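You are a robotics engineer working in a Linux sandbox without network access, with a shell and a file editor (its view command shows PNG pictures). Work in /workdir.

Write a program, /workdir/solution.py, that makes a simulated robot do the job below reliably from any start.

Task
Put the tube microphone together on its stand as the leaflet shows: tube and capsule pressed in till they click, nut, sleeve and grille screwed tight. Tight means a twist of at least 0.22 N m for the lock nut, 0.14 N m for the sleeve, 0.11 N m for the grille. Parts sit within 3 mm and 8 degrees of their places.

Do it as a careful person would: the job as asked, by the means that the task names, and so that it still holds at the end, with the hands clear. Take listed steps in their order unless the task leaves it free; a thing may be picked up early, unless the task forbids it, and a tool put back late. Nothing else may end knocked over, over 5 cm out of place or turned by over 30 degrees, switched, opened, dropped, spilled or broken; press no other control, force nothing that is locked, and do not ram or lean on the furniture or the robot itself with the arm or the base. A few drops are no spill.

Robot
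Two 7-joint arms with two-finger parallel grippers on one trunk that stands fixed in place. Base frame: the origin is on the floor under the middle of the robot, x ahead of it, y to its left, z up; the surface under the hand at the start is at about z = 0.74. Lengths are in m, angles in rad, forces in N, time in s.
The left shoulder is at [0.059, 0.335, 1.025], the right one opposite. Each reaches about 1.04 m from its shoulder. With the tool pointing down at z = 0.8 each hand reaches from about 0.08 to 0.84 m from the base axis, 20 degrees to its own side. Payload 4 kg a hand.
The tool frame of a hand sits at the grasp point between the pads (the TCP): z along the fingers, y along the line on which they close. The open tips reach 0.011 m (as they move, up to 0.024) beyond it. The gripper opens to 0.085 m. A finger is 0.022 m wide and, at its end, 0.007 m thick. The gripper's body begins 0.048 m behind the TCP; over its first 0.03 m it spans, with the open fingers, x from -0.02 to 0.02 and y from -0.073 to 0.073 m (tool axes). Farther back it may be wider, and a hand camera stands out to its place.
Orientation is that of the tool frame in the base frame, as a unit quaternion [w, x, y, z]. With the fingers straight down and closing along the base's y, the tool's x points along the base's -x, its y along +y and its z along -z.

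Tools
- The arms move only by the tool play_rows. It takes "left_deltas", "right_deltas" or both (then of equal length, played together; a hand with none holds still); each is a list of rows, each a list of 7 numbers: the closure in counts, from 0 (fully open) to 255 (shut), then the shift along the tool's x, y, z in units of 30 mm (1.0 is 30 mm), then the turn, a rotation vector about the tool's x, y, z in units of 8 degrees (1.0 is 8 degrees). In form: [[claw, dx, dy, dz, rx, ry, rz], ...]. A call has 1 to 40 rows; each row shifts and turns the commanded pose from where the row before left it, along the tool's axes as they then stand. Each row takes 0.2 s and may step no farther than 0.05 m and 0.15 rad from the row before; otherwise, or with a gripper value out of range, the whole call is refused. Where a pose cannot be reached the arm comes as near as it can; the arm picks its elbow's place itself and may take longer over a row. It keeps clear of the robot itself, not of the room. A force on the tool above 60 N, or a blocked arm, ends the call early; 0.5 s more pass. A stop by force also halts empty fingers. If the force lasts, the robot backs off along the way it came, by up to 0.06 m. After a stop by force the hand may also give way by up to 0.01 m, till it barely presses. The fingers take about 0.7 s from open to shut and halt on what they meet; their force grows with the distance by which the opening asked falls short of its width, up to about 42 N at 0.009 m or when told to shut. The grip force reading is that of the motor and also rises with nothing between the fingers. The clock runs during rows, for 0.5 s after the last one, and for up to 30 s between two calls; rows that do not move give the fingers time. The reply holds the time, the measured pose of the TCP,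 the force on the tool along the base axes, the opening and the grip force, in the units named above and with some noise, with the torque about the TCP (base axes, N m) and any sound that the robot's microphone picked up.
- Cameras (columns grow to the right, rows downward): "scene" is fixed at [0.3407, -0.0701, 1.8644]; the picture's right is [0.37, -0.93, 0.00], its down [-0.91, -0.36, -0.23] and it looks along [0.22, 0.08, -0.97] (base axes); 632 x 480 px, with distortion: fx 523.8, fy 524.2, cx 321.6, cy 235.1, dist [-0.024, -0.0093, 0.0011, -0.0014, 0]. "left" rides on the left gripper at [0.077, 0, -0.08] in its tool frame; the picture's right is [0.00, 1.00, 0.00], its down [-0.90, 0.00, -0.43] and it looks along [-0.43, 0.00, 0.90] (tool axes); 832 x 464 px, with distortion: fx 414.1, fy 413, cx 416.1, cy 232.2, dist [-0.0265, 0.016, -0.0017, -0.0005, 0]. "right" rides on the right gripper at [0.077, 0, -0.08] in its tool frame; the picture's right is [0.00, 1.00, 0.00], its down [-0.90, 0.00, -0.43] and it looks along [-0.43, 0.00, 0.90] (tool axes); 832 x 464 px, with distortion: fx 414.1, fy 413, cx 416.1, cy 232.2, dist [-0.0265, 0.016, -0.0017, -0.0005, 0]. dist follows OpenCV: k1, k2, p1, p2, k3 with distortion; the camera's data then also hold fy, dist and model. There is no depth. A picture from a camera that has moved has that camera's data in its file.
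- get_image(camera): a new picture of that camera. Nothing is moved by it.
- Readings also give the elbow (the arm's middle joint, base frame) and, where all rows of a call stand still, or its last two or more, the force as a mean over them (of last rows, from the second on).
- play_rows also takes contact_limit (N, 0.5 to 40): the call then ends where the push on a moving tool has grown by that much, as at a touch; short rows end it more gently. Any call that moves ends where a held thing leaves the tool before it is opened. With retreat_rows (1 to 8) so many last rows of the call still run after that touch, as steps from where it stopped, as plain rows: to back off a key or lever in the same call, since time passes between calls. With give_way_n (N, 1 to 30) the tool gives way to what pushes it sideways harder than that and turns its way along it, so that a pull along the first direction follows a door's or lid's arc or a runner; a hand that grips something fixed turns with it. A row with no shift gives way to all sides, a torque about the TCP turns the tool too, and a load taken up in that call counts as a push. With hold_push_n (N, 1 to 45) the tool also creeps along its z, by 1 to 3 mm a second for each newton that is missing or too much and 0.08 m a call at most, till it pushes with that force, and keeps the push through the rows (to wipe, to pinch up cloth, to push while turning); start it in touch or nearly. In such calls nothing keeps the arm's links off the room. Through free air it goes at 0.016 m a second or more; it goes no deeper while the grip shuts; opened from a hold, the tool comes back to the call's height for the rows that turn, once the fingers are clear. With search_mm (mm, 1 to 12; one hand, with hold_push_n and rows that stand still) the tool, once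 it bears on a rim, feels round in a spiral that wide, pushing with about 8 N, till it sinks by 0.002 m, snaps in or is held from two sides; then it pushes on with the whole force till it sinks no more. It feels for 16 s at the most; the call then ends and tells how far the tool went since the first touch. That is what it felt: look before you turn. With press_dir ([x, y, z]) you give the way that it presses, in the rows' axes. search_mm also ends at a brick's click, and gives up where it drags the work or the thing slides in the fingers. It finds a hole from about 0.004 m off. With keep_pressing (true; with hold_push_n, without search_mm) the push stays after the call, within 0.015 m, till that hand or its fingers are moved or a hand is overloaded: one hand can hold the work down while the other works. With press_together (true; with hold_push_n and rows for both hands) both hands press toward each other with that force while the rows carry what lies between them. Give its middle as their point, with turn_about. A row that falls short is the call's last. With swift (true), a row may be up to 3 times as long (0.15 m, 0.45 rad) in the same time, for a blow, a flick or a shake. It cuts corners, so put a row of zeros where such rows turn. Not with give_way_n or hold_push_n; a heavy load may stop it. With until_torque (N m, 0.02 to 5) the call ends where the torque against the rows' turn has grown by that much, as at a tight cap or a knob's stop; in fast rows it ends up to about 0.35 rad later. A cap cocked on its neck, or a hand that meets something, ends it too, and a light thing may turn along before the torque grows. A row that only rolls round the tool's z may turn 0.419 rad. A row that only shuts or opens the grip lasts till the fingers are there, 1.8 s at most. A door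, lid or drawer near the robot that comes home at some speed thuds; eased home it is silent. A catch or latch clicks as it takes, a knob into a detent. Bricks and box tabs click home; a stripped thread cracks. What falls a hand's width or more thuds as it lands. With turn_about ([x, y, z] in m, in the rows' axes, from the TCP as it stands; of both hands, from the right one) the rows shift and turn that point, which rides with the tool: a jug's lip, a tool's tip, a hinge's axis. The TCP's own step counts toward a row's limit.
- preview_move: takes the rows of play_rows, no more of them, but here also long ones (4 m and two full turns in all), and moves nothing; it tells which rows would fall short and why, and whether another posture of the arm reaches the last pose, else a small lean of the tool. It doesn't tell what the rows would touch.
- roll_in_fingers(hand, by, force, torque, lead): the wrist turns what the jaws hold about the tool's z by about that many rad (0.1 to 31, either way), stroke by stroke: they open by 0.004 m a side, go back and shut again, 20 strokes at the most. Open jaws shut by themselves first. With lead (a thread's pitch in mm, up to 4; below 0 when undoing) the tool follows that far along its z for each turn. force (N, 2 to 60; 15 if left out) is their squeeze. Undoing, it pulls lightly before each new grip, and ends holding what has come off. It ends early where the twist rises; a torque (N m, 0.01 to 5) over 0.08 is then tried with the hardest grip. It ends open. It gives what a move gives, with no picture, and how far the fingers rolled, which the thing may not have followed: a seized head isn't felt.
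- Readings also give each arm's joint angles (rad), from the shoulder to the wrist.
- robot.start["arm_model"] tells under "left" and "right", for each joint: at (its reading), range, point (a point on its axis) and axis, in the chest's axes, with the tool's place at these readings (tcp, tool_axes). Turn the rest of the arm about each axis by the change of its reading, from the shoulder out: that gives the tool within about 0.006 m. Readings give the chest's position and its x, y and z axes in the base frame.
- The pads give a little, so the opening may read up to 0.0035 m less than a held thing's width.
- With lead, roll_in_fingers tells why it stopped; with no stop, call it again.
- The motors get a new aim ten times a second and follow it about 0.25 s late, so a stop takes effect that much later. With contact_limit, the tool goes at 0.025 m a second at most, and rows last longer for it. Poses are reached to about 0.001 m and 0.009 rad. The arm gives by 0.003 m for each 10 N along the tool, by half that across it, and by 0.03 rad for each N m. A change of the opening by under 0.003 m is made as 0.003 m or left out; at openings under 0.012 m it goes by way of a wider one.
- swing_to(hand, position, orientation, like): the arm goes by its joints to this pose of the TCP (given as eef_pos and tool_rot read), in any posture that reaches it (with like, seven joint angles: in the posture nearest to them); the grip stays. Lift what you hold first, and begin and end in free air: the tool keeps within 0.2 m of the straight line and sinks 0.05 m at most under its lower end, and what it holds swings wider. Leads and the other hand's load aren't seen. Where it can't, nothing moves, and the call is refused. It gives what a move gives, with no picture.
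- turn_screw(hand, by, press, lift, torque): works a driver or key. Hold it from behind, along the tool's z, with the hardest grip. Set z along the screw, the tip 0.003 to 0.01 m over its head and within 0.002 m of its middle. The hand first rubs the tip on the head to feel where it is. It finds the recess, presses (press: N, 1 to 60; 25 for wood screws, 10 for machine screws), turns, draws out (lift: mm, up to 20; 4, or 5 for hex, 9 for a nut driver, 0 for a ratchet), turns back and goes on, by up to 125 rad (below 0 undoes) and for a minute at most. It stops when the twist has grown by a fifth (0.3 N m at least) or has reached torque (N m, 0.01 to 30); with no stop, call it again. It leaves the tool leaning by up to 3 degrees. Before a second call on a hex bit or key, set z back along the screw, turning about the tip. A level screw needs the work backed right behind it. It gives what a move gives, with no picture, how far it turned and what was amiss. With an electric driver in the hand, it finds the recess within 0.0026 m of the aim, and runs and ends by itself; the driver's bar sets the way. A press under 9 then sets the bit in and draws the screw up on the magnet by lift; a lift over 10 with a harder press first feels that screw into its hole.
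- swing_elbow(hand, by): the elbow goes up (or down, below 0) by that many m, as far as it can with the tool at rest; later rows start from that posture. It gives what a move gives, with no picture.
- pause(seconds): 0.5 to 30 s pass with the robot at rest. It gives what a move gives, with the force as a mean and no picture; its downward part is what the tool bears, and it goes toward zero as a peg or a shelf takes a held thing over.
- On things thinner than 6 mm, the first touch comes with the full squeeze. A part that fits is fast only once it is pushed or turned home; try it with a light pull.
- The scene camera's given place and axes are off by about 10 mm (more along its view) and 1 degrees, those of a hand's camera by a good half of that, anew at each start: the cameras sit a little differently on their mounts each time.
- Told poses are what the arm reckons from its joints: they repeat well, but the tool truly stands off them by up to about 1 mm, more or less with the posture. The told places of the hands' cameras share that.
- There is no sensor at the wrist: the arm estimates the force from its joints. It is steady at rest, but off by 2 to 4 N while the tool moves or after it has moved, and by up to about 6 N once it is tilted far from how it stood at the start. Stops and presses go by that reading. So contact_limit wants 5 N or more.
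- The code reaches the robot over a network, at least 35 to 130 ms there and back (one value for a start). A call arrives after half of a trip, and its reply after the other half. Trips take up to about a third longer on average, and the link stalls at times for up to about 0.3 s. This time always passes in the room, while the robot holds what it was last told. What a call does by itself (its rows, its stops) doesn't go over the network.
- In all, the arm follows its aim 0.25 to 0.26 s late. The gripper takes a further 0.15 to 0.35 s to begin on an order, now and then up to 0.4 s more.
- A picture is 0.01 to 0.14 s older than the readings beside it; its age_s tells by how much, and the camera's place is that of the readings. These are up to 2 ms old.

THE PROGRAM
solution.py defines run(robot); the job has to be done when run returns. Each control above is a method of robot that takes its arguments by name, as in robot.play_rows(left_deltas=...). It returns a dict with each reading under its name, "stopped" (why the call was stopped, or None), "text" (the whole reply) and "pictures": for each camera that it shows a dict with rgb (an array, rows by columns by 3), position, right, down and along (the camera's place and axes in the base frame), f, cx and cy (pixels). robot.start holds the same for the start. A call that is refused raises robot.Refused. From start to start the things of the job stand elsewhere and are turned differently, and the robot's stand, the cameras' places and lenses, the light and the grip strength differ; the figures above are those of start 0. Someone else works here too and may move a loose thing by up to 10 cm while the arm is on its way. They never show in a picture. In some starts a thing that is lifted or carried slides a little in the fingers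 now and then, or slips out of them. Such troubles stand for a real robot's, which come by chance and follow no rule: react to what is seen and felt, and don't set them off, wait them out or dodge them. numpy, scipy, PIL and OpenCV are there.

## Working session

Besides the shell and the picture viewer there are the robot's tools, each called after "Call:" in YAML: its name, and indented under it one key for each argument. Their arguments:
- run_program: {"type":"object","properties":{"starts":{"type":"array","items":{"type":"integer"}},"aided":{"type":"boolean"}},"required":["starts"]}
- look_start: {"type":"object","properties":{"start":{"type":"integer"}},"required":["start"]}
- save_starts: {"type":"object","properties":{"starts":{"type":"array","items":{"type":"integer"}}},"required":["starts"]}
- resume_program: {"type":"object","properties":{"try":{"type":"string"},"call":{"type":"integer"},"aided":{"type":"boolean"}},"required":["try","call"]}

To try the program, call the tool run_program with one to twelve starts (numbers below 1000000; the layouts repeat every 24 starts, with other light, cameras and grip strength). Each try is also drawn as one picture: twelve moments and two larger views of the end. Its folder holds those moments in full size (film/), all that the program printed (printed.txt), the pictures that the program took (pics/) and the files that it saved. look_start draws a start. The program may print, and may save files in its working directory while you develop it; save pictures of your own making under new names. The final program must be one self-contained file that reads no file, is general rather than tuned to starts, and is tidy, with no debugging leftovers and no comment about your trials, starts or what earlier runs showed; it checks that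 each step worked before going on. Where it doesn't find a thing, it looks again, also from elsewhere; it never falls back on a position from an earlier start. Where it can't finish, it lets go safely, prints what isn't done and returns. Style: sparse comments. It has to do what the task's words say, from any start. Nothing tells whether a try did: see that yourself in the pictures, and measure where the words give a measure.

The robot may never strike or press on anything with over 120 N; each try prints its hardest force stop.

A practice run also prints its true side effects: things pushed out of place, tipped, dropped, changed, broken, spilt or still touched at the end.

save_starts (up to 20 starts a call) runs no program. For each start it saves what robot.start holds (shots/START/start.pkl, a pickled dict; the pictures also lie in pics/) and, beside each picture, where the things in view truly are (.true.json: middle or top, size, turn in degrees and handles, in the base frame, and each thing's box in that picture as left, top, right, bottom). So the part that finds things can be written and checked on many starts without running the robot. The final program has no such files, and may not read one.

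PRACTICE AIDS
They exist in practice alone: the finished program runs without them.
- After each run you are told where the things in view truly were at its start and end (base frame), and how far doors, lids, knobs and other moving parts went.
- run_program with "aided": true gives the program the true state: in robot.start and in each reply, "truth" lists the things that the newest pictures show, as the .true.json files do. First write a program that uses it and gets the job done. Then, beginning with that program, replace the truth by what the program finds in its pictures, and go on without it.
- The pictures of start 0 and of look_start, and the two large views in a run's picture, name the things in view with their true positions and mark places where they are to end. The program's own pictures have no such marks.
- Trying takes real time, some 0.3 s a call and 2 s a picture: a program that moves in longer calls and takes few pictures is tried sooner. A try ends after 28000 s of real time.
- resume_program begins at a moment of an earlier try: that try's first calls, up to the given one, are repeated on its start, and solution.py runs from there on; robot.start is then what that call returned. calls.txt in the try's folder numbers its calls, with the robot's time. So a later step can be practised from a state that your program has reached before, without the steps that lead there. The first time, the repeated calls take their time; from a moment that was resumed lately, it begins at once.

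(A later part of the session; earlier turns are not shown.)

View /workdir/pics/a.png

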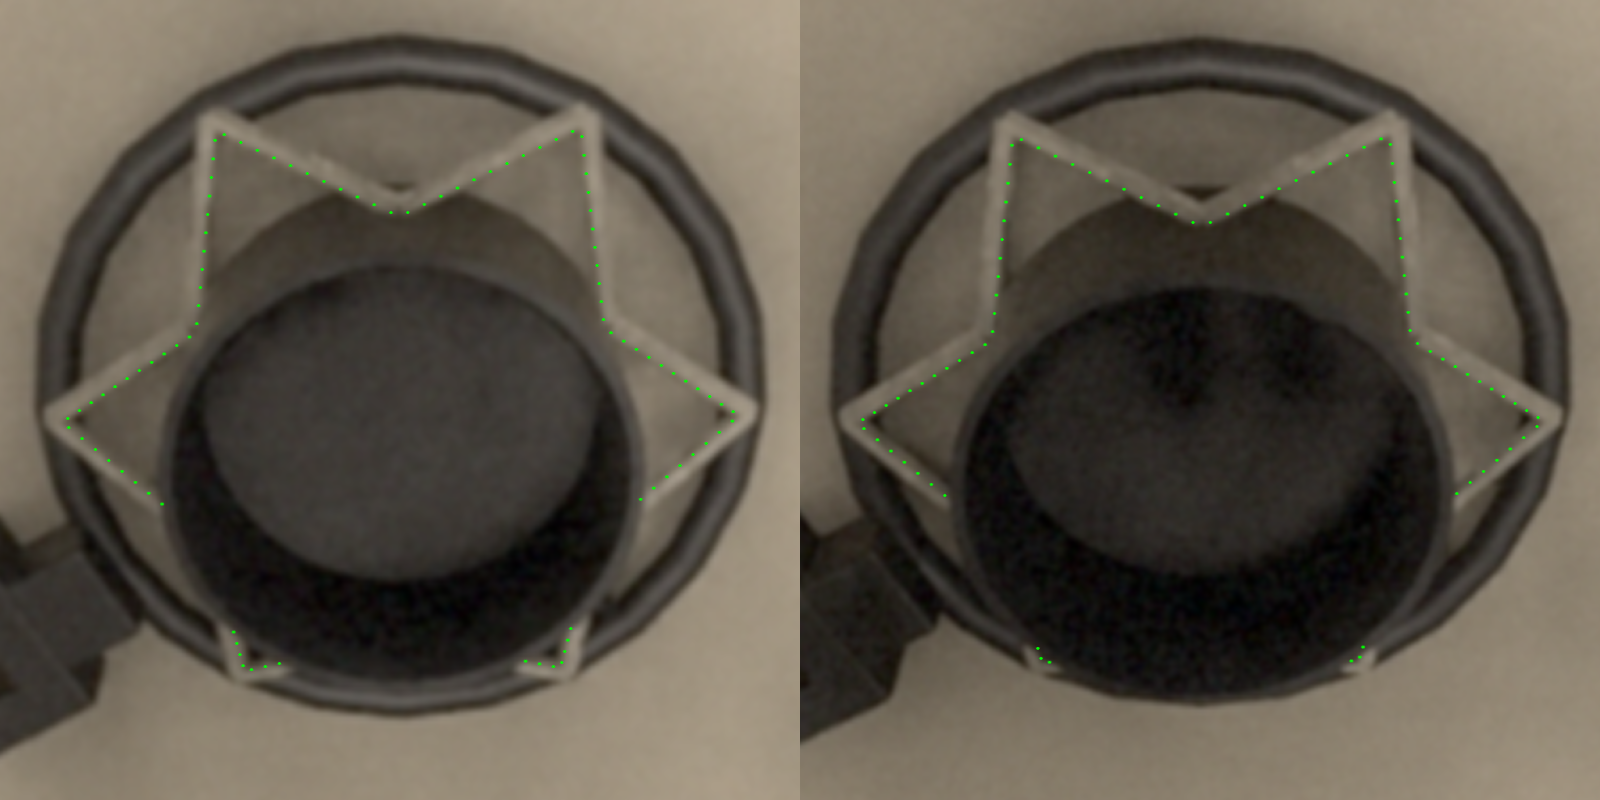

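```bash
cd /workdir; ls; wc -l src/*.py dev/*.py | tail -50; cat src/10_geom.py src/20_shapes.py
```

```text
dev
pics
runs
shots
solution.py
src
start0
tab.py
    16 dev/ba1.py
    53 dev/base0.py
     9 dev/build.py
    37 dev/common.py
    44 dev/dims.py
    29 dev/exp1.py
    28 dev/exp2.py
    15 dev/exp3.py
    57 dev/exp4.py
    61 dev/exp5.py
    19 dev/exp6.py
    15 dev/exp7.py
    30 dev/fitdims.py
    11 dev/full.py
    59 dev/kin0.py
    16 dev/lg.py
    13 dev/mont.py
    11 dev/names.py
     8 dev/ov.py
     7 dev/ovs.py
    28 dev/prof.py
    22 dev/rect.py
    20 dev/seeds.py
     4 dev/sub.py
    12 dev/sv.py
     8 dev/t1.py
    16 dev/t10.py
    15 dev/t11.py
    14 dev/t12.py
    26 dev/t13.py
    22 dev/t14.py
    21 dev/t15.py
    13 dev/t16.py
    24 dev/t17.py
    25 dev/t18.py
    25 dev/t19.py
    20 dev/t2.py
    23 dev/t3.py
    12 dev/t4.py
    20 dev/t5.py
     8 dev/t6.py
    19 dev/t7.py
    27 dev/t8.py
    24 dev/t9.py
     9 dev/t_cal.py
     8 dev/t_ik.py
     7 dev/t_truth.py
    18 dev/truth.py
   134 dev/wrap.py
  3254 total
"""Puts the tube microphone together on its stand, in the order of the leaflet."""
import collections
import contextlib
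import copy
import itertools

import cv2
import numpy as np
from scipy.spatial.transform import Rotation

MM = 0.001
DEG = np.pi / 180
TABLE = 0.74
HANDS = ("left", "right")
X, Y, Z = np.eye(3)


class Trouble(Exception):
    """A step did not go as planned."""


# ---------------------------------------------------------------- geometry

def norm(v):
    return np.linalg.norm(v, axis=-1)


def unit(v):
    v = np.asarray(v, float)
    return v / np.maximum(norm(v)[..., None], 1e-12)


def turn(vector):
    return Rotation.from_rotvec(vector).as_matrix()


def turn_of(matrix):
    return Rotation.from_matrix(matrix).as_rotvec()


def frame(place=(0, 0, 0), axes=np.eye(3)):
    pose = np.eye(4)
    pose[:3, :3], pose[:3, 3] = axes, place
    return pose


def spin(axis, angle):
    return frame(axes=turn(axis * angle))


def inv(pose):
    return frame(-pose[:3, :3].T @ pose[:3, 3], pose[:3, :3].T)


def apply(pose, points):
    return np.asarray(points) @ pose[:3, :3].T + pose[:3, 3]


def shifted(pose, by):
    return frame(pose[:3, 3] + by, pose[:3, :3])


def apart(a, b):
    """Distance and angle between two poses."""
    return norm(a[:3, 3] - b[:3, 3]), norm(turn_of(a[:3, :3].T @ b[:3, :3]))


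def nudge(step):
    return frame(step[:3], turn(step[3:]))


def part_way(a, b, share):
    change = inv(a) @ b
    return a @ nudge(share * np.r_[change[:3, 3], turn_of(change[:3, :3])])


def heading(v):
    return np.arctan2(v[1], v[0])


class Solids:
    """Boxes and cylinders; a row holds the middle, the axes, the half sizes and whether it is round."""

    def __init__(self, rows=()):
        self.rows = np.reshape(rows, (-1, 16))
        self.middle, self.half = self.rows[:, :3], self.rows[:, 12:15]
        self.axes, self.round = self.rows[:, 3:12].reshape(-1, 3, 3), self.rows[:, 15] > 0

    @staticmethod
    def one(pose, half, is_round=False):
        return Solids(np.r_[pose[:3, 3], pose[:3, :3].ravel(), half, is_round])

    def __add__(self, other):
        return Solids(np.vstack([self.rows, other.rows]))

    def at(self, pose):
        return Solids(np.c_[apply(pose, self.middle), (pose[:3, :3] @ self.axes).reshape(-1, 9), self.rows[:, 12:]])

    def local(self, points):
        return (points[None] - self.middle[:, None]) @ self.axes

    def distance(self, points):
        flat = points.reshape(-1, 3)
        best = np.full(len(flat), 1.0)
        for middle, axes, half, is_round in zip(self.middle, self.axes, self.half, self.round):
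            q = np.abs((flat - middle) @ axes)
            if is_round:
                q[:, 0], q[:, 1] = np.hypot(q[:, 0], q[:, 1]), -1
            q -= half
            out = np.maximum(q, 0)
            deep = np.minimum(np.maximum(np.maximum(q[:, 0], q[:, 1]), q[:, 2]), 0)
            best = np.minimum(best, np.sqrt(np.einsum("ij,ij->i", out, out)) + deep)
        return best.reshape(points.shape[:-1])

    def hide(self, points, eye, grow=0.0):
        """Which points have a solid between them and the eye."""
        if not len(self.rows) or not len(points):
            return np.zeros(len(points), bool)
        start = self.local(points)
        way = self.local(eye[None]) - start + 1e-12
        half = np.maximum(self.half + grow, 1e-5)[:, None]
        t0, t1 = (-half - start) / way, (half - start) / way
        enter, leave = np.minimum(t0, t1).max(2), np.maximum(t0, t1).min(2)
        a, b = (way[..., :2] ** 2).sum(2), (way * start)[..., :2].sum(2)
        root = b * b - a * ((start[..., :2] ** 2).sum(2) - half[..., 0] ** 2)
        width = np.sqrt(np.maximum(root, 0))
        enter = np.where(self.round[:, None], np.maximum(enter, (-b - width) / a), enter)
        leave = np.where(self.round[:, None], np.minimum(leave, (-b + width) / a), leave)
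        return (np.maximum(enter, 0) < np.minimum(leave, 1)).any(0)


# ---------------------------------------------------------------- shapes of the things (sizes in mm)

class Shape:
    """Sharp edges, curved skin, coloured spots and solids of a thing in its own frame."""

    def __init__(self, step=2.0, contrast=1.0):
        self.step, self.contrast = step, contrast
        self.edges, self.skin, self.spots = np.zeros((0, 6)), np.zeros((0, 6)), np.zeros((0, 7))
        self.solids, self.hull = Solids(), Solids()

    def _add(self, name, points, ways, at, *extra):
        rows = np.c_[apply(at, points.reshape(-1, 3) * MM), ways.reshape(-1, 3) @ at[:3, :3].T]
        rows = np.c_[rows, np.tile(extra, (len(rows), 1))]
        setattr(self, name, np.vstack([getattr(self, name), rows]))
        return self

    def join(self, other, at):
        for name in ("edges", "skin", "spots"):
            rows = getattr(other, name)
            rows = np.c_[apply(at, rows[:, :3]), rows[:, 3:6] @ at[:3, :3].T, rows[:, 6:]]
            setattr(self, name, np.vstack([getattr(self, name), rows]))
        self.solids += other.solids.at(at)
        self.hull += other.hull.at(at)
        return self

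    def _along(self, a, b, step=None):
        a, b = np.array(a, float), np.array(b, float)
        count = max(1, round(norm(b - a) / (step or self.step)))
        return a + (np.arange(count)[:, None] + 0.5) / count * (b - a)

    def _round(self, count):
        angle = np.arange(count) * 2 * np.pi / count
        return np.c_[np.cos(angle), np.sin(angle), np.zeros(count)]

    def solid(self, middle, half, is_round=False, at=np.eye(4), opaque=True):
        piece = Solids.one(at @ frame(np.array(middle) * MM), np.array(half) * MM, is_round)
        self.hull += piece
        if opaque:
            self.solids += piece
        return self

    def circle(self, r, z, at=np.eye(4)):
        out = self._round(max(12, round(2 * np.pi * r / self.step)))
        return self._add("edges", out * r + Z * z, np.cross(Z, out), at)

    def line(self, *corners, at=np.eye(4)):
        for a, b in zip(corners, corners[1:]):
            points = self._along(a, b)
            self._add("edges", points, np.tile(unit(np.subtract(b, a)), (len(points), 1)), at)
        return self

    def rectangle(self, x0, x1, y, z, at=np.eye(4)):
        return self.line((x0, -y, z), (x1, -y, z), (x1, y, z), (x0, y, z), (x0, -y, z), at=at)

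    def turned(self, *profile, at=np.eye(4), colour=None, outline=True):
        """The surface swept by a profile of (r, z) points that runs with the outside to its right."""
        for a, b in zip(profile, profile[1:]):
            dr, dz = unit(np.subtract(b, a))
            for r, z in self._along(a, b) if outline and abs(dz) > 0.05 else ():
                out = self._round(60)
                self._add("skin", out * r + Z * z, out * dz - Z * dr, at)
            for r, z in self._along(a, b, 2 * self.step) if colour is not None else ():
                out = self._round(max(4, round(np.pi * r / self.step)))
                self._add("spots", out * r + Z * z, out * dz - Z * dr, at, colour)
        return self

    def rod(self, r, z0, z1, at=np.eye(4), colour=None, rims=(0, 1), opaque=True):
        for k in rims:
            self.circle(r, (z0, z1)[k], at)
        self.turned((r, z0), (r, z1), at=at, colour=colour)
        return self.solid((0, 0, (z0 + z1) / 2), (r, r, (z1 - z0) / 2), True, at, opaque)

    def face(self, r0, r1, z, colour, at=np.eye(4)):
        """A flat ring; it faces up where r0 > r1."""
        return self.turned((r0, z), (r1, z), at=at, colour=colour)

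    def block(self, x0, x1, y, z0, z1, at=np.eye(4), colour=None):
        self.rectangle(x0, x1, y, z0, at).rectangle(x0, x1, y, z1, at)
        for a, b in itertools.product((x0, x1), (-y, y)):
            self.line((a, b, z0), (a, b, z1), at=at)
        if colour is not None:
            for a in self._along([x0], [x1], 2 * self.step)[:, 0]:
                points = self._along((a, -y, z1), (a, y, z1), 2 * self.step)
                self._add("spots", points, np.tile(Z, (len(points), 1)), at, colour)
        return self.solid(((x0 + x1) / 2, 0, (z0 + z1) / 2), ((x1 - x0) / 2, y, (z1 - z0) / 2), at=at)

    def bend(self, r, z, radius, first, last, at=np.eye(4), colour=None):
        """A rounded rim: an arc about (r, z), swept round the axis."""
        angle = np.linspace(first, last, round((last - first) / 9) + 1) * DEG
        count = max(24, round(2 * np.pi * (r + radius) / self.step))
        out = self._round(count)
        for k, a in enumerate(angle):
            normal = (out * np.cos(a) + Z * np.sin(a)) @ turn(Z * k * 2.4)
            self._add("skin", (out * r + Z * z) @ turn(Z * k * 2.4) + normal * radius, normal, at)
        profile = np.c_[r + radius * np.cos(angle), z + radius * np.sin(angle)][::5]
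        return self.turned(*profile, at=at, colour=colour, outline=False)


def beside(x):
    return frame((x * MM, 0, 0))


BLACK, GREY, BRASS, TEAL, RED, WOOD, PALE, BARE = range(8)
POST, SOCKET, DISC = 65, -61, 13
SCREEN = frame((0, 0, 0.1657), turn(Y * 90 * DEG))
BOARD = spin(Y, -63 * DEG)

SHAPES = {
    "base": Shape(2.5).rod(89.8, 1.5, 9.3, beside(DISC))
    .turned((86, 12), (0, 16), at=beside(DISC), colour=BLACK, outline=False)
    .solid((DISC, 0, 6), (87.5, 87.5, 6), True).solid((DISC, 0, 8), (84, 84, 8), True, opaque=False)
    .rod(15.1, 16.2, 24.6).rod(6.15, 25, 33.7, rims=(1,))
    .rod(10, 14.5, 36, beside(POST)).block(POST - 5, POST + 5, 5, 36, 45.4).rod(3.6, 45.4, 56, beside(POST), rims=(1,))
    .block(SOCKET - 7.7, SOCKET + 7.7, 11.7, 15.3, 39).rectangle(SOCKET - 3.6, SOCKET + 3.6, 6.7, 39),
    "ring": Shape(1.5).rod(14.35, 0.4, 8.9, colour=RED).circle(7.4, 9.8).circle(7.4, 0.2)
    .face(14, 7.4, 10, RED).face(7.4, 14, 0, RED).solid((0, 0, 5), (13, 13, 5), True),
    "mount": Shape().rod(26.8, 0, 25.2, colour=BLACK).circle(25.2, 25.2).face(26, 0, 25.2, BLACK).face(0, 26, 0, BLACK)
    .bend(41.8, 2.7, 2.8, -180, 180, colour=BLACK).solid((0, 0, 4.5), (45, 45, 4.5), True, opaque=False)
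    .block(POST - 12.7, POST + 12.7, 12.8, 0, 11.5, colour=BLACK).rectangle(POST - 5.9, POST + 5.9, 5.9, 11.5)
    .rectangle(POST - 5.9, POST + 5.9, 5.9, 0).block(41, POST - 12.7, 6.7, 0, 11.5),
    "nut": Shape(1.5).rod(13.9, 0.5, 16, rims=(0,)).circle(13.05, 17.7).face(12, 0, 17.7, PALE)
    .solid((0, 0, 16.5), (13, 13, 1.2), True),
    "body": Shape().rod(23.05, 1.55, 29.45).rod(23.05, 29.45, 33.1, colour=BLACK, rims=(1,))
    .rod(23.05, 33.1, 35.55, rims=(1,)).rod(19.6, 37.2, 43.5, colour=BRASS, rims=(0,)).circle(18.15, 45.5)
    .circle(6.85, 45.5).face(18, 7, 46, BRASS).solid((0, 0, 22.7), (17.5, 17.5, 22.7), True),
    "tube": Shape(1.2, 0.55).rod(5.2, 0, 14, rims=(), opaque=False).rod(10.45, 9, 43.2, rims=(0,), opaque=False)
    .rod(6.05, 14.6, 38.6, colour=GREY, rims=()).rod(8.9, 14.15, 15.1, rims=()).rod(8.9, 38.15, 39.1, rims=())
    .circle(8.9, 14.65).circle(8.9, 38.6).turned((10, 44.8), (7.9, 51.7), colour=GREY).circle(10, 44.8).circle(7.9, 51.7)
    .solid((0, 0, 45.8), (9.4, 9.4, 1), True).solid((0, 0, 48.2), (7.9, 7.9, 3.5), True)
    .solid((0, 0, 51), (7, 7, 6), True, opaque=False),
    "sleeve": Shape().rod(22.95, 0.1, 76.95, colour=TEAL).circle(20.3, 0).rod(19.8, 78.2, 84.2, colour=BRASS, rims=(0,))
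    .circle(18.2, 86).circle(4.85, 86).face(18, 5, 86, BRASS).solid((0, 0, 82), (17.5, 17.5, 4), True),
    "capsule": Shape(1.2).rod(3.7, 0.5, 6, rims=(0,)).rod(11.95, 7.95, 19.65, colour=BRASS)
    .rod(11.95, 19.65, 22.4, rims=(1,)).rod(11.95, 22.4, 27.6, colour=BRASS, rims=(1,)).circle(10.9, 29).circle(9.77, 29)
    .face(4, 11, 6, BRASS).face(11, 0, 29, BRASS).solid((0, 0, 17.5), (10.6, 10.6, 11.5), True),
    "grille": Shape().rod(23, 0.1, 12.2).circle(20.3, 0.1).rod(22.7, 12.2, 39.7, colour=GREY, rims=())
    .bend(4.5, 39.7, 18.2, 0, 90, colour=GREY).solid((0, 0, 46), (17, 17, 7), True)
    .solid((0, 0, 50), (14, 14, 8), True, opaque=False),
    "filter": Shape(3).block(-3, 3, 6.1, 0, 41).rod(6.2, 41, 120, colour=BLACK, rims=(0,))
    .bend(42.9, 0, 4.1, -180, 180, SCREEN).face(40, 0, 0, BLACK, SCREEN).face(0, 40, 0, BLACK, SCREEN)
    .solid((0, 0, 0), (44, 44, 1), True, SCREEN).solid((0, 0, 0), (47, 47, 4), True, SCREEN, opaque=False),
    "holder": Shape(4).block(-175, 35, 35, 0, 24, colour=WOOD).circle(6.8, 24, beside(-148))
    .circle(4.7, 24, beside(-85)),
    "leaflet": Shape(8).block(0, 297, 210, -4, 0, BOARD, PALE).solid((148.5, 0, -86), (148.5, 210, 86), at=BOARD),
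}


def fingertip(width):
    """How far the tips reach beyond the TCP at an opening."""
    return 0.05715 * np.sqrt(1 - ((width / 2 - 0.005) / 0.05715) ** 2) - 0.0322


def pads(width):
    """The edges of the finger pads in the tool frame."""
    shape, tip = Shape(1.5), fingertip(width) / MM
    for side in (1, -1):
        inner, outer, root = side * (width / MM / 2 + 0.3), side * (width / MM / 2 + 6.7), tip - 37.5
        shape.line((11, outer, tip - 16), (11, outer, tip - 5)).line((11, inner, root), (11, outer, root))
        shape.line((-11, inner, root + 3), (-11, inner, tip - 5)).line((-6, inner, tip), (6, inner, tip))
    return shape
```

```bash
cd /workdir; cat src/30_vision.py
```

```text
# ---------------------------------------------------------------- seeing

def lookup(image, uv):
    uv = np.asarray(uv, np.float32)
    flat = uv.reshape(-1, 2)
    padded = np.zeros(((len(flat) // 1000 + 1) * 1000, 2), np.float32)
    padded[:len(flat)] = flat
    values = cv2.remap(image, padded.reshape(-1, 1000, 2), None, cv2.INTER_LINEAR)
    return values.reshape(len(padded), -1)[:len(flat)].reshape(uv.shape[:-1] + image.shape[2:])


def blur(image, sigma):
    return cv2.GaussianBlur(image, (0, 0), sigma)


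def gradients(image):
    gx, gy = (cv2.Sobel(image, cv2.CV_32F, k, 1 - k, scale=1 / 8) for k in (1, 0))
    return (gx * gx).mean(2), (gy * gy).mean(2), (gx * gy).mean(2)


def doubled(normal):
    return np.c_[normal[:, 0] ** 2 - normal[:, 1] ** 2, 2 * normal[:, 0] * normal[:, 1]]


def ramp(value, low, high):
    return np.clip((value - low) / (high - low), 0, 1)


def paints(rgb, table):
    """How much each pixel looks like each of the colours, going by its ratio to the table's."""
    ratio = np.log((rgb + 4) / (table + 4))
    light, red, yellow = ratio.mean(2), ratio[..., 0] - ratio[..., 1], ratio[..., 1] - ratio[..., 2]
    plain = ramp(np.abs(red), 0.2, 0.12) * ramp(yellow, 0.3, 0.15)
    cool, glare = ramp(red + 2 * yellow, -0.06, -0.13), ramp(light, 0.3, 0.45)
    maps = {
        BLACK: plain * ramp(light, -0.45, -0.7),
        GREY: plain * np.maximum(ramp(light, -0.35, -0.6), cool) * ramp(light, -1.7, -1.3),
        BRASS: np.maximum(ramp(yellow, 0.25, 0.45) * ramp(red, 0.45, 0.3), glare * 0.7),
        TEAL: ramp(red, -0.15, -0.28),
        RED: ramp(red, 0.3, 0.45),
        WOOD: ramp(np.abs(red - 0.21), 0.12, 0.07) * ramp(np.abs(yellow - 0.22), 0.16, 0.1) * ramp(light, -1, -0.7),
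        PALE: np.maximum(plain * cool * ramp(light, -0.9, -0.6), glare),
        BARE: ramp(np.hypot(red, yellow), 0.08, 0.04) * ramp(light, -0.9, -0.6) * (1 - glare),
    }
    return [(255 * maps[colour]).astype(np.uint8) for colour in sorted(maps)]


class View:
    """A picture with its camera's pose and maps of its sharp edges and its colours."""

    def __init__(self, picture, mount=np.eye(4), blockers=Solids(), table=None):
        axes = np.array([picture["right"], picture["down"], picture["along"]]).T
        self.told = frame(picture["position"], turn(turn_of(axes)))
        self.tool, self.mount, self.blockers, self.table = self.told @ inv(CAMERA), mount, blockers, table
        self.focal = np.array([picture["f"], picture.get("fy", picture["f"])])
        self.centre = np.array([picture["cx"], picture["cy"]])
        self.lens = np.array(picture.get("dist", np.zeros(5)), float)
        self.rgb = blur(picture["rgb"].astype(np.float32), 0.7)
        self.size = np.array(self.rgb.shape[1::-1])
        xx, yy, xy = gradients(self.rgb)
        broad = gradients(blur(self.rgb, 2.5))
        self.noise = max(float(np.median(np.sqrt(xx + yy))), 0.3)
        sharp = np.maximum(np.sqrt(xx + yy) - np.sqrt(broad[0] + broad[1]), 0)
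        self.edgy = sharp ** 2 / (sharp ** 2 + (2 * self.noise + 0.6) ** 2)
        # Edge directions as doubled angles, so that light-dark and dark-light count alike.
        self.field = np.dstack([xx - yy, 2 * xy]) * (self.edgy / (xx + yy + 1e-6))[..., None]
        self.blurred, self.paints = {0: self.field}, None

    @property
    def pose(self):
        return self.told @ self.mount

    def soft_field(self, sigma):
        if sigma not in self.blurred:
            self.blurred[sigma] = blur(self.field, sigma) * np.hypot(1, sigma / 1.2).astype(np.float32)
        return self.blurred[sigma]

    def table_colour(self):
        points = table_points(0.02, TABLE)
        return np.median(lookup(self.rgb, self.pixels(points[self.visible(points, Solids(), Solids())])), 0)

    def looks_like(self, colour, points):
        self.paints = self.paints or paints(self.rgb, self.table)
        return lookup(self.paints[colour], self.pixels(points)) / np.float32(255)

    def pixels(self, points):
        q = apply(inv(self.pose), points)
        a, b = (q[..., k] / np.maximum(q[..., 2], 1e-3) for k in (0, 1))
        k1, k2, p1, p2 = self.lens[:4]
        rr = np.minimum(a * a + b * b, 2)
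        gain = 1 + k1 * rr + k2 * rr * rr
        return np.stack([a * gain + 2 * p1 * a * b + p2 * (rr + 2 * a * a),
                         b * gain + p1 * (rr + 2 * b * b) + 2 * p2 * a * b], -1) * self.focal + self.centre

    def inside(self, uv, border=4):
        return ((uv > border) & (uv < self.size - border)).all(-1)

    def visible(self, points, own, others, margin=-0.2 * MM):
        eye = self.pose[:3, 3]
        keep = np.flatnonzero(self.inside(self.pixels(points)))
        for solids, grow in ((own, -0.4 * MM), (self.blockers, 1.0 * MM), (others, margin)):
            keep = keep[~solids.hide(points[keep], eye, grow)]
        return keep

    def outline(self, shape, pose, others=Solids()):
        """Visible edge points of a shape: place, pixel, normal in the picture and pixels moved per metre."""
        eye = apply(inv(pose), self.pose[:3, 3])
        sight = unit(shape.edges[:, :3] - eye)
        across = np.cross(shape.edges[:, 3:], sight)
        grazed = np.abs((unit(shape.skin[:, :3] - eye) * shape.skin[:, 3:]).sum(1)) < 0.055
        rows = np.vstack([np.c_[shape.edges[:, :3], unit(across)][norm(across) > 0.15], shape.skin[grazed]])
        points = apply(pose, rows[:, :3])
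        keep = self.visible(points, shape.solids.at(pose), others)
        points, normal = points[keep], rows[keep, 3:] @ pose[:3, :3].T
        uv = self.pixels(points)
        slope = np.stack([self.pixels(points + 1e-5 * axis) - uv for axis in (X, Y, Z)], 1) / 1e-5
        run = np.einsum("ni,nik->nk", np.cross(normal, points - self.pose[:3, 3]), slope)
        return points, uv, unit(run[:, ::-1] * [1, -1]), slope

    def nearest_edges(self, uv, normal, reach):
        """Signed distance in pixels to the likeliest edge along each normal, and how much it counts."""
        steps = np.arange(-np.ceil(reach * 2) - 3, np.ceil(reach * 2) + 4) / 2
        line = uv[:, None] + steps[:, None] * normal[:, None]
        side = normal[:, None, ::-1] * [1, -1]
        profile = sum(lookup(self.rgb, line + k * side) for k in (-1, 0, 1)) / 3
        rise = np.sqrt(((profile[:, 2:] - profile[:, :-2]) ** 2).mean(2))
        before, here, after = rise[:, :-2], rise[:, 1:-1], rise[:, 2:]
        where = steps[2:-2] + 0.25 * (before - after) / np.minimum(before - 2 * here + after, -1e-6)
        agree = np.maximum((lookup(self.field, line[:, 2:-2]) * doubled(normal)[:, None]).sum(2), 0) ** 2
        agree *= (here >= before) & (here > after)
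        best = (agree * np.sqrt(here) * np.exp(-(steps[2:-2] / reach) ** 2)).argmax(1)
        rows = np.arange(len(uv))
        return np.clip(where[rows, best], -reach - 1, reach + 1), agree[rows, best]


def edge_terms(view, shape, pose, others, reach):
    """Edge misfits of a shape in a view, their weights, the points, and how a point's shift changes its misfit."""
    points, uv, normal, slope = view.outline(shape, pose, others)
    misfit, weight = view.nearest_edges(uv, normal, reach)
    weight = weight / (1 + (misfit / (0.6 * reach)) ** 2) ** 2
    return misfit, weight, points, np.einsum("nik,nk->ni", slope, normal)


def levers(points, pull, about):
    """Change of each misfit for a shift along, and a turn about, the axes of a frame."""
    return np.c_[pull @ about[:3, :3], np.cross(points - about[:3, 3], pull) @ about[:3, :3]]


def refine(shape, pose, views, spread, about=None, others=Solids(), reaches=(3, 2, 2, 1.5, 1.5)):
    """Fits a pose to the edges. spread tells how far it may be off along and about the axes of a frame."""
    about = frame(pose[:3, 3]) if about is None else about
    spread = np.asarray(spread, float)
    first, step, support = inv(about) @ pose, np.zeros(6), 0.0
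    for reach in reaches:
        terms = [edge_terms(view, shape, pose, others, reach) for view in views]
        misfit, weight, points, pull = (np.concatenate(column) for column in zip(*terms))
        lever = levers(points, pull, about @ frame(step[:3] * spread[:3])) * spread
        step += np.linalg.solve((lever.T * weight) @ lever + np.eye(6), (lever.T * weight) @ misfit - step)
        pose = about @ nudge(step * spread) @ first
        support = weight.sum() / (len(weight) + 10) / shape.contrast
    return pose, support


def grid(reach, step, axes=(X, Y)):
    line = np.arange(-round(reach / step), round(reach / step) + 1) * step
    return np.array(list(itertools.product(line, repeat=len(axes)))) @ np.array(axes)


def sample(count, most):
    """At most so many evenly spread indices, and how many each stands for."""
    return np.linspace(0, count - 1, min(most, count)).astype(int), max(count / most, 1)


def edge_scores(view, shape, pose, shifts, others, sigma, most=160):
    """For each shift of the pose, how well the picture's edges agree with the shape's, summed; and their count."""
    points, _, normal, _ = view.outline(shape, pose, others)
    pick, share = sample(len(points), most)
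    found = lookup(view.soft_field(sigma), view.pixels(points[pick] + shifts[:, None]))
    return np.einsum("snk,nk->s", found, doubled(normal[pick])) * share, len(points)


def seek(shape, poses, views, shifts, others=Solids(), sigma=1.5, most=160):
    """The best of the poses with the best of the shifts, and its score."""
    scores = []
    for pose in poses:
        sums, counts = zip(*(edge_scores(view, shape, pose, shifts, others, sigma, most) for view in views))
        scores.append(sum(sums) / (sum(counts) + 10))
    k, j = np.unravel_index(np.argmax(scores), (len(poses), len(shifts)))
    return shifted(poses[k], shifts[j]), scores[k][j]


def turned_about(pose, point, angles):
    return [frame(point) @ spin(Z, angle) @ frame(-point) @ pose for angle in angles]


def calibrate(views, base):
    """How a hand's camera truly sits, from its views of the open fingers and of the stand base.

    Also gives the base's pose, and how well it fits in all the views and in the last.
    """
    shape, fingers = SHAPES["base"], pads(OPEN)
    views, bare = ([copy.copy(view) for view in views] for _ in range(2))
    for view in bare:
        view.blockers = Solids()
    shifts = (grid(16 * MM, 1.6 * MM)[:, None] + grid(28 * MM, 2 * MM, (Z,))).reshape(-1, 3)
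    scores = sum(edge_scores(view, fingers, view.tool, -shifts @ view.pose[:3, :3].T, Solids(), 3)[0] for view in bare)
    mount = views[0].mount @ frame(shifts[scores.argmax()])
    spread = np.r_[0.02, 0.02, 0.001, 2e-4, 2e-4, 0.2, 0.008, 0.008, 0.008, 0.012, 0.012, 0.012]
    for k, reach in enumerate((8, 5, 0, 8, 6, 4, 3, 2, 2, 1.5, 1.5)):
        for view in views + bare:
            view.mount = mount
        if not reach:
            base = seek(shape, [base], views, grid(0.036, 0.002), sigma=4)[0]
            middle = apply(base, X * DISC * MM)
            base = seek(shape, turned_about(base, middle, np.arange(120) * 3 * DEG), views, grid(0.002, 0.002),
                        sigma=3, most=600)[0]
            continue
        normal = np.eye(12)
        right = np.r_[0, 0, TABLE - base[2, 3], np.cross(base[:3, 2], Z)[:2], 0, -mount[:3, 3], -turn_of(mount[:3, :3])]
        right, supports = right / spread, []
        for view, thing, pose in [(v, fingers, v.tool) for v in bare] + [(v, shape, base) for v in views if k > 1]:
            misfit, weight, points, pull = edge_terms(view, thing, pose, Solids(), reach)
            if thing is shape:
                supports.append((weight.sum(), len(weight) + 3))
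            else:
                weight = weight / len(views)
            lever = np.c_[levers(points, pull, frame(base[:3, 3])) * (thing is shape), -levers(points, pull, view.pose)]
            lever *= spread
            normal, right = normal + (lever.T * weight) @ lever, right + (lever.T * weight) @ misfit
        step = np.linalg.solve(normal, right) * spread
        base, mount = frame(base[:3, 3] + step[:3], turn(step[3:6]) @ base[:3, :3]), mount @ nudge(step[6:])
    agreeing, count = np.transpose(supports)
    return mount, base, agreeing.sum() / count.sum(), agreeing[-1] / count[-1]
```

```bash
cd /workdir; cat src/35_find.py
```

```text
# ---------------------------------------------------------------- finding things on the table

def table_points(step, height):
    x, y = np.meshgrid(np.arange(0.27, 1.0, step), np.arange(-0.47, 0.68, step), indexing="ij")
    return np.stack([x, y, np.full_like(x, height)], -1).reshape(-1, 3)


def blobs(colour, radius, height, views, screens, count=4):
    """The places on the table where the views agree best on a patch of a colour."""
    step = float(np.clip(radius / 3, 0.004, 0.012))
    points = table_points(step, TABLE + height)
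    found = [view.looks_like(colour, points) for view in views]
    live = np.flatnonzero(np.max(found, 0) > 0.3)
    total, seen = np.zeros(len(points)), np.full(len(points), 0.3)
    for view, values in zip(views, found):
        eye = view.pose[:3, 3]
        behind = eye + (points[live] - eye) * (eye[2] - TABLE) / (eye[2] - TABLE - height)
        keep = live[view.visible(behind, Solids(), screens, 5 * MM)]
        total[keep] += values[keep]
        seen[keep] += 1
    evidence = blur(((total / seen) ** 2).reshape(len(np.unique(points[:, 0])), -1), 0.6 * radius / step).ravel()
    places = []
    while len(places) < count and evidence.max() > 0.02:
        places.append(points[evidence.argmax()])
        evidence[norm(points - places[-1]) < 1.5 * radius + 0.01] = 0
    return places


def colour_scores(view, shape, pose, shifts, others, most=120):
    """For each shift of the pose, how many of the shape's visible spots have their colour; and their count."""
    spots = shape.spots[dot(unit(apply(inv(pose), view.pose[:3, 3]) - shape.spots[:, :3]), shape.spots[:, 3:6]) > 0.25]
    pick, share = sample(len(spots), most)
    spots = spots[pick]
    points = apply(pose, spots[:, :3])
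    keep = view.visible(points, shape.solids.at(pose), others)
    total = np.zeros(len(shifts))
    for colour in np.unique(spots[keep, 6]):
        total += view.looks_like(int(colour), points[keep][spots[keep, 6] == colour] + shifts[:, None]).sum(1)
    return total * share, len(keep) * share


def colour_match(shape, pose, views, others, shifts=np.zeros((1, 3))):
    sums, counts = zip(*(colour_scores(view, shape, pose, shifts, others) for view in views))
    return (sum(sums) + 1) / (sum(counts) + 4)


def absent(shape, pose, views, others):
    """Whether the views have a thing's place in plain sight, without its colours."""
    sums, counts = zip(*(colour_scores(view, shape, pose, np.zeros((1, 3)), others) for view in views))
    return sum(counts) > 20 and sum(sums)[0] < 0.3 * sum(counts)


def extent(shape):
    """The middle of a shape and how far it reaches from there."""
    points = np.vstack([shape.edges, shape.skin])[:, :3]
    middle = (points.min(0) + points.max(0)) / 2
    return middle, norm(points - middle).max()


def yaws(pose, point, reach, step):
    return turned_about(pose, point, grid(reach, step, [[1.0]])[:, 0]) if reach else [pose]


class Sighting:
    """A pose of a thing, and how well the edges and the colours in the pictures agree with it."""

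    def __init__(self, pose, support, colour):
        self.pose, self.support, self.colour = pose, support, colour
        self.credible = support > 0.11 and support * colour > 0.08


def best_of(sightings):
    return max(sightings, key=lambda sighting: sighting.support * sighting.colour)


def settle(shape, pose, views, others, swing, reach=5 * MM, tilt=1e-4, rise=2e-4):
    """Fits a thing that rests near a pose."""
    middle, size = extent(shape)
    poses = yaws(pose, apply(pose, middle), swing, min(4 * MM / size, 7 * DEG))
    pose = seek(shape, poses, views, grid(reach, max(reach / 5, MM)), others, sigma=max(reach / (3 * MM), 1.5))[0]
    if reach > 5 * MM:
        poses = yaws(pose, apply(pose, middle), min(swing, 2 * MM / size), min(2 * MM / size, 3.5 * DEG))
        pose = seek(shape, poses, views, grid(reach / 4, reach / 12), others)[0]
    spread = (0.004, 0.004, rise, tilt, tilt, 0.08 if swing else 1e-4)
    pose, support = refine(shape, pose, views, spread, frame(apply(pose, middle)), others)
    return Sighting(pose, support, colour_match(shape, pose, views, others)[0])


def tube_way_round(pose, view):
    """The tube's pose, turned end for end if the darker end with the glass shoulders is not its top."""
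    middle, axis = apply(pose, Z * 26.6 * MM), pose[:3, 2]
    sight = unit(view.pose[:3, 3] - middle)
    if abs(dot(sight, axis)) > 0.5:
        return pose
    along, across = np.meshgrid(np.arange(-27, 27.1, 0.5), np.arange(-12, 12.1, 0.5), indexing="ij")
    points = middle + (along[..., None] * axis + across[..., None] * unit(np.cross(axis, sight))) * MM
    light = np.log(lookup(view.rgb, view.pixels(points)).mean(2) + 4)
    lines = sum(np.abs(np.gradient(np.gradient(light, axis=k), axis=k)) for k in (0, 1))

    def like_top(out):
        core, shoulders = (abs(out - 20) < 5) & (abs(across) < 6), (abs(out - 22) < 2.6) & (abs(abs(across) - 8.8) < 1.8)
        return np.log(lines[shoulders].mean() + 1e-6) - 2 * np.percentile(light[core], 30)

    return pose if like_top(along) >= like_top(-along) else turned_about(pose, middle, [np.pi])[0]


def hunt(shape, rests, views, others, hulls, colour, patch):
    """Looks all over the table for a thing in one of its rest poses; rests pairs each with whether its turn counts."""
    middle, size = extent(shape)
    height = np.mean([apply(rest, shape.spots[:, :3])[:, 2] for rest, _ in rests])
    found, core = [Sighting(None, 0, 0)], (shape.spots[::5, :3] + middle) / 2
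    for place in blobs(colour, patch, min(height, 0.03), views, others):
        near = [view for view in views if view.inside(view.pixels(place), -40)] or views
        for rest, turns in rests:
            centred = shifted(rest, np.r_[place[:2] - apply(rest, middle)[:2], TABLE])
            tried = []
            for pose in turned_about(centred, place, ROUND if turns else [0]):
                for reach in (0.6 * size, 0.15 * size):
                    shifts = grid(reach, reach / 4)
                    match = colour_match(shape, pose, near, others, shifts)
                    pose = shifted(pose, shifts[(match - 0.2 * norm(shifts)).argmax()])
                tried.append((match.max(), pose))
            best = max(match for match, _ in tried)
            if best < max(0.3, 0.7 * best_of(found).colour):
                continue
            step, scored = 0.02 * size + 0.5 * MM, []
            for match, pose in tried:
                if match > 0.8 * best:
                    poses = yaws(pose, apply(pose, middle), 5 * DEG if turns and size > 0.05 else 0, 5 * DEG)
                    pose, score = seek(shape, poses, near, grid((12 if size > 0.2 else 6) * step, step), others, 1.5 + 10 * size)
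                    scored.append((score * match, pose))
            scored.sort(key=lambda row: -row[0])
            sightings = [settle(shape, pose, near, others, 7 * DEG * turns) for _, pose in scored[:3]]
            found += [sighting for sighting in sightings if hulls.distance(apply(sighting.pose, core)).min() > 0]
    return best_of(found)
```

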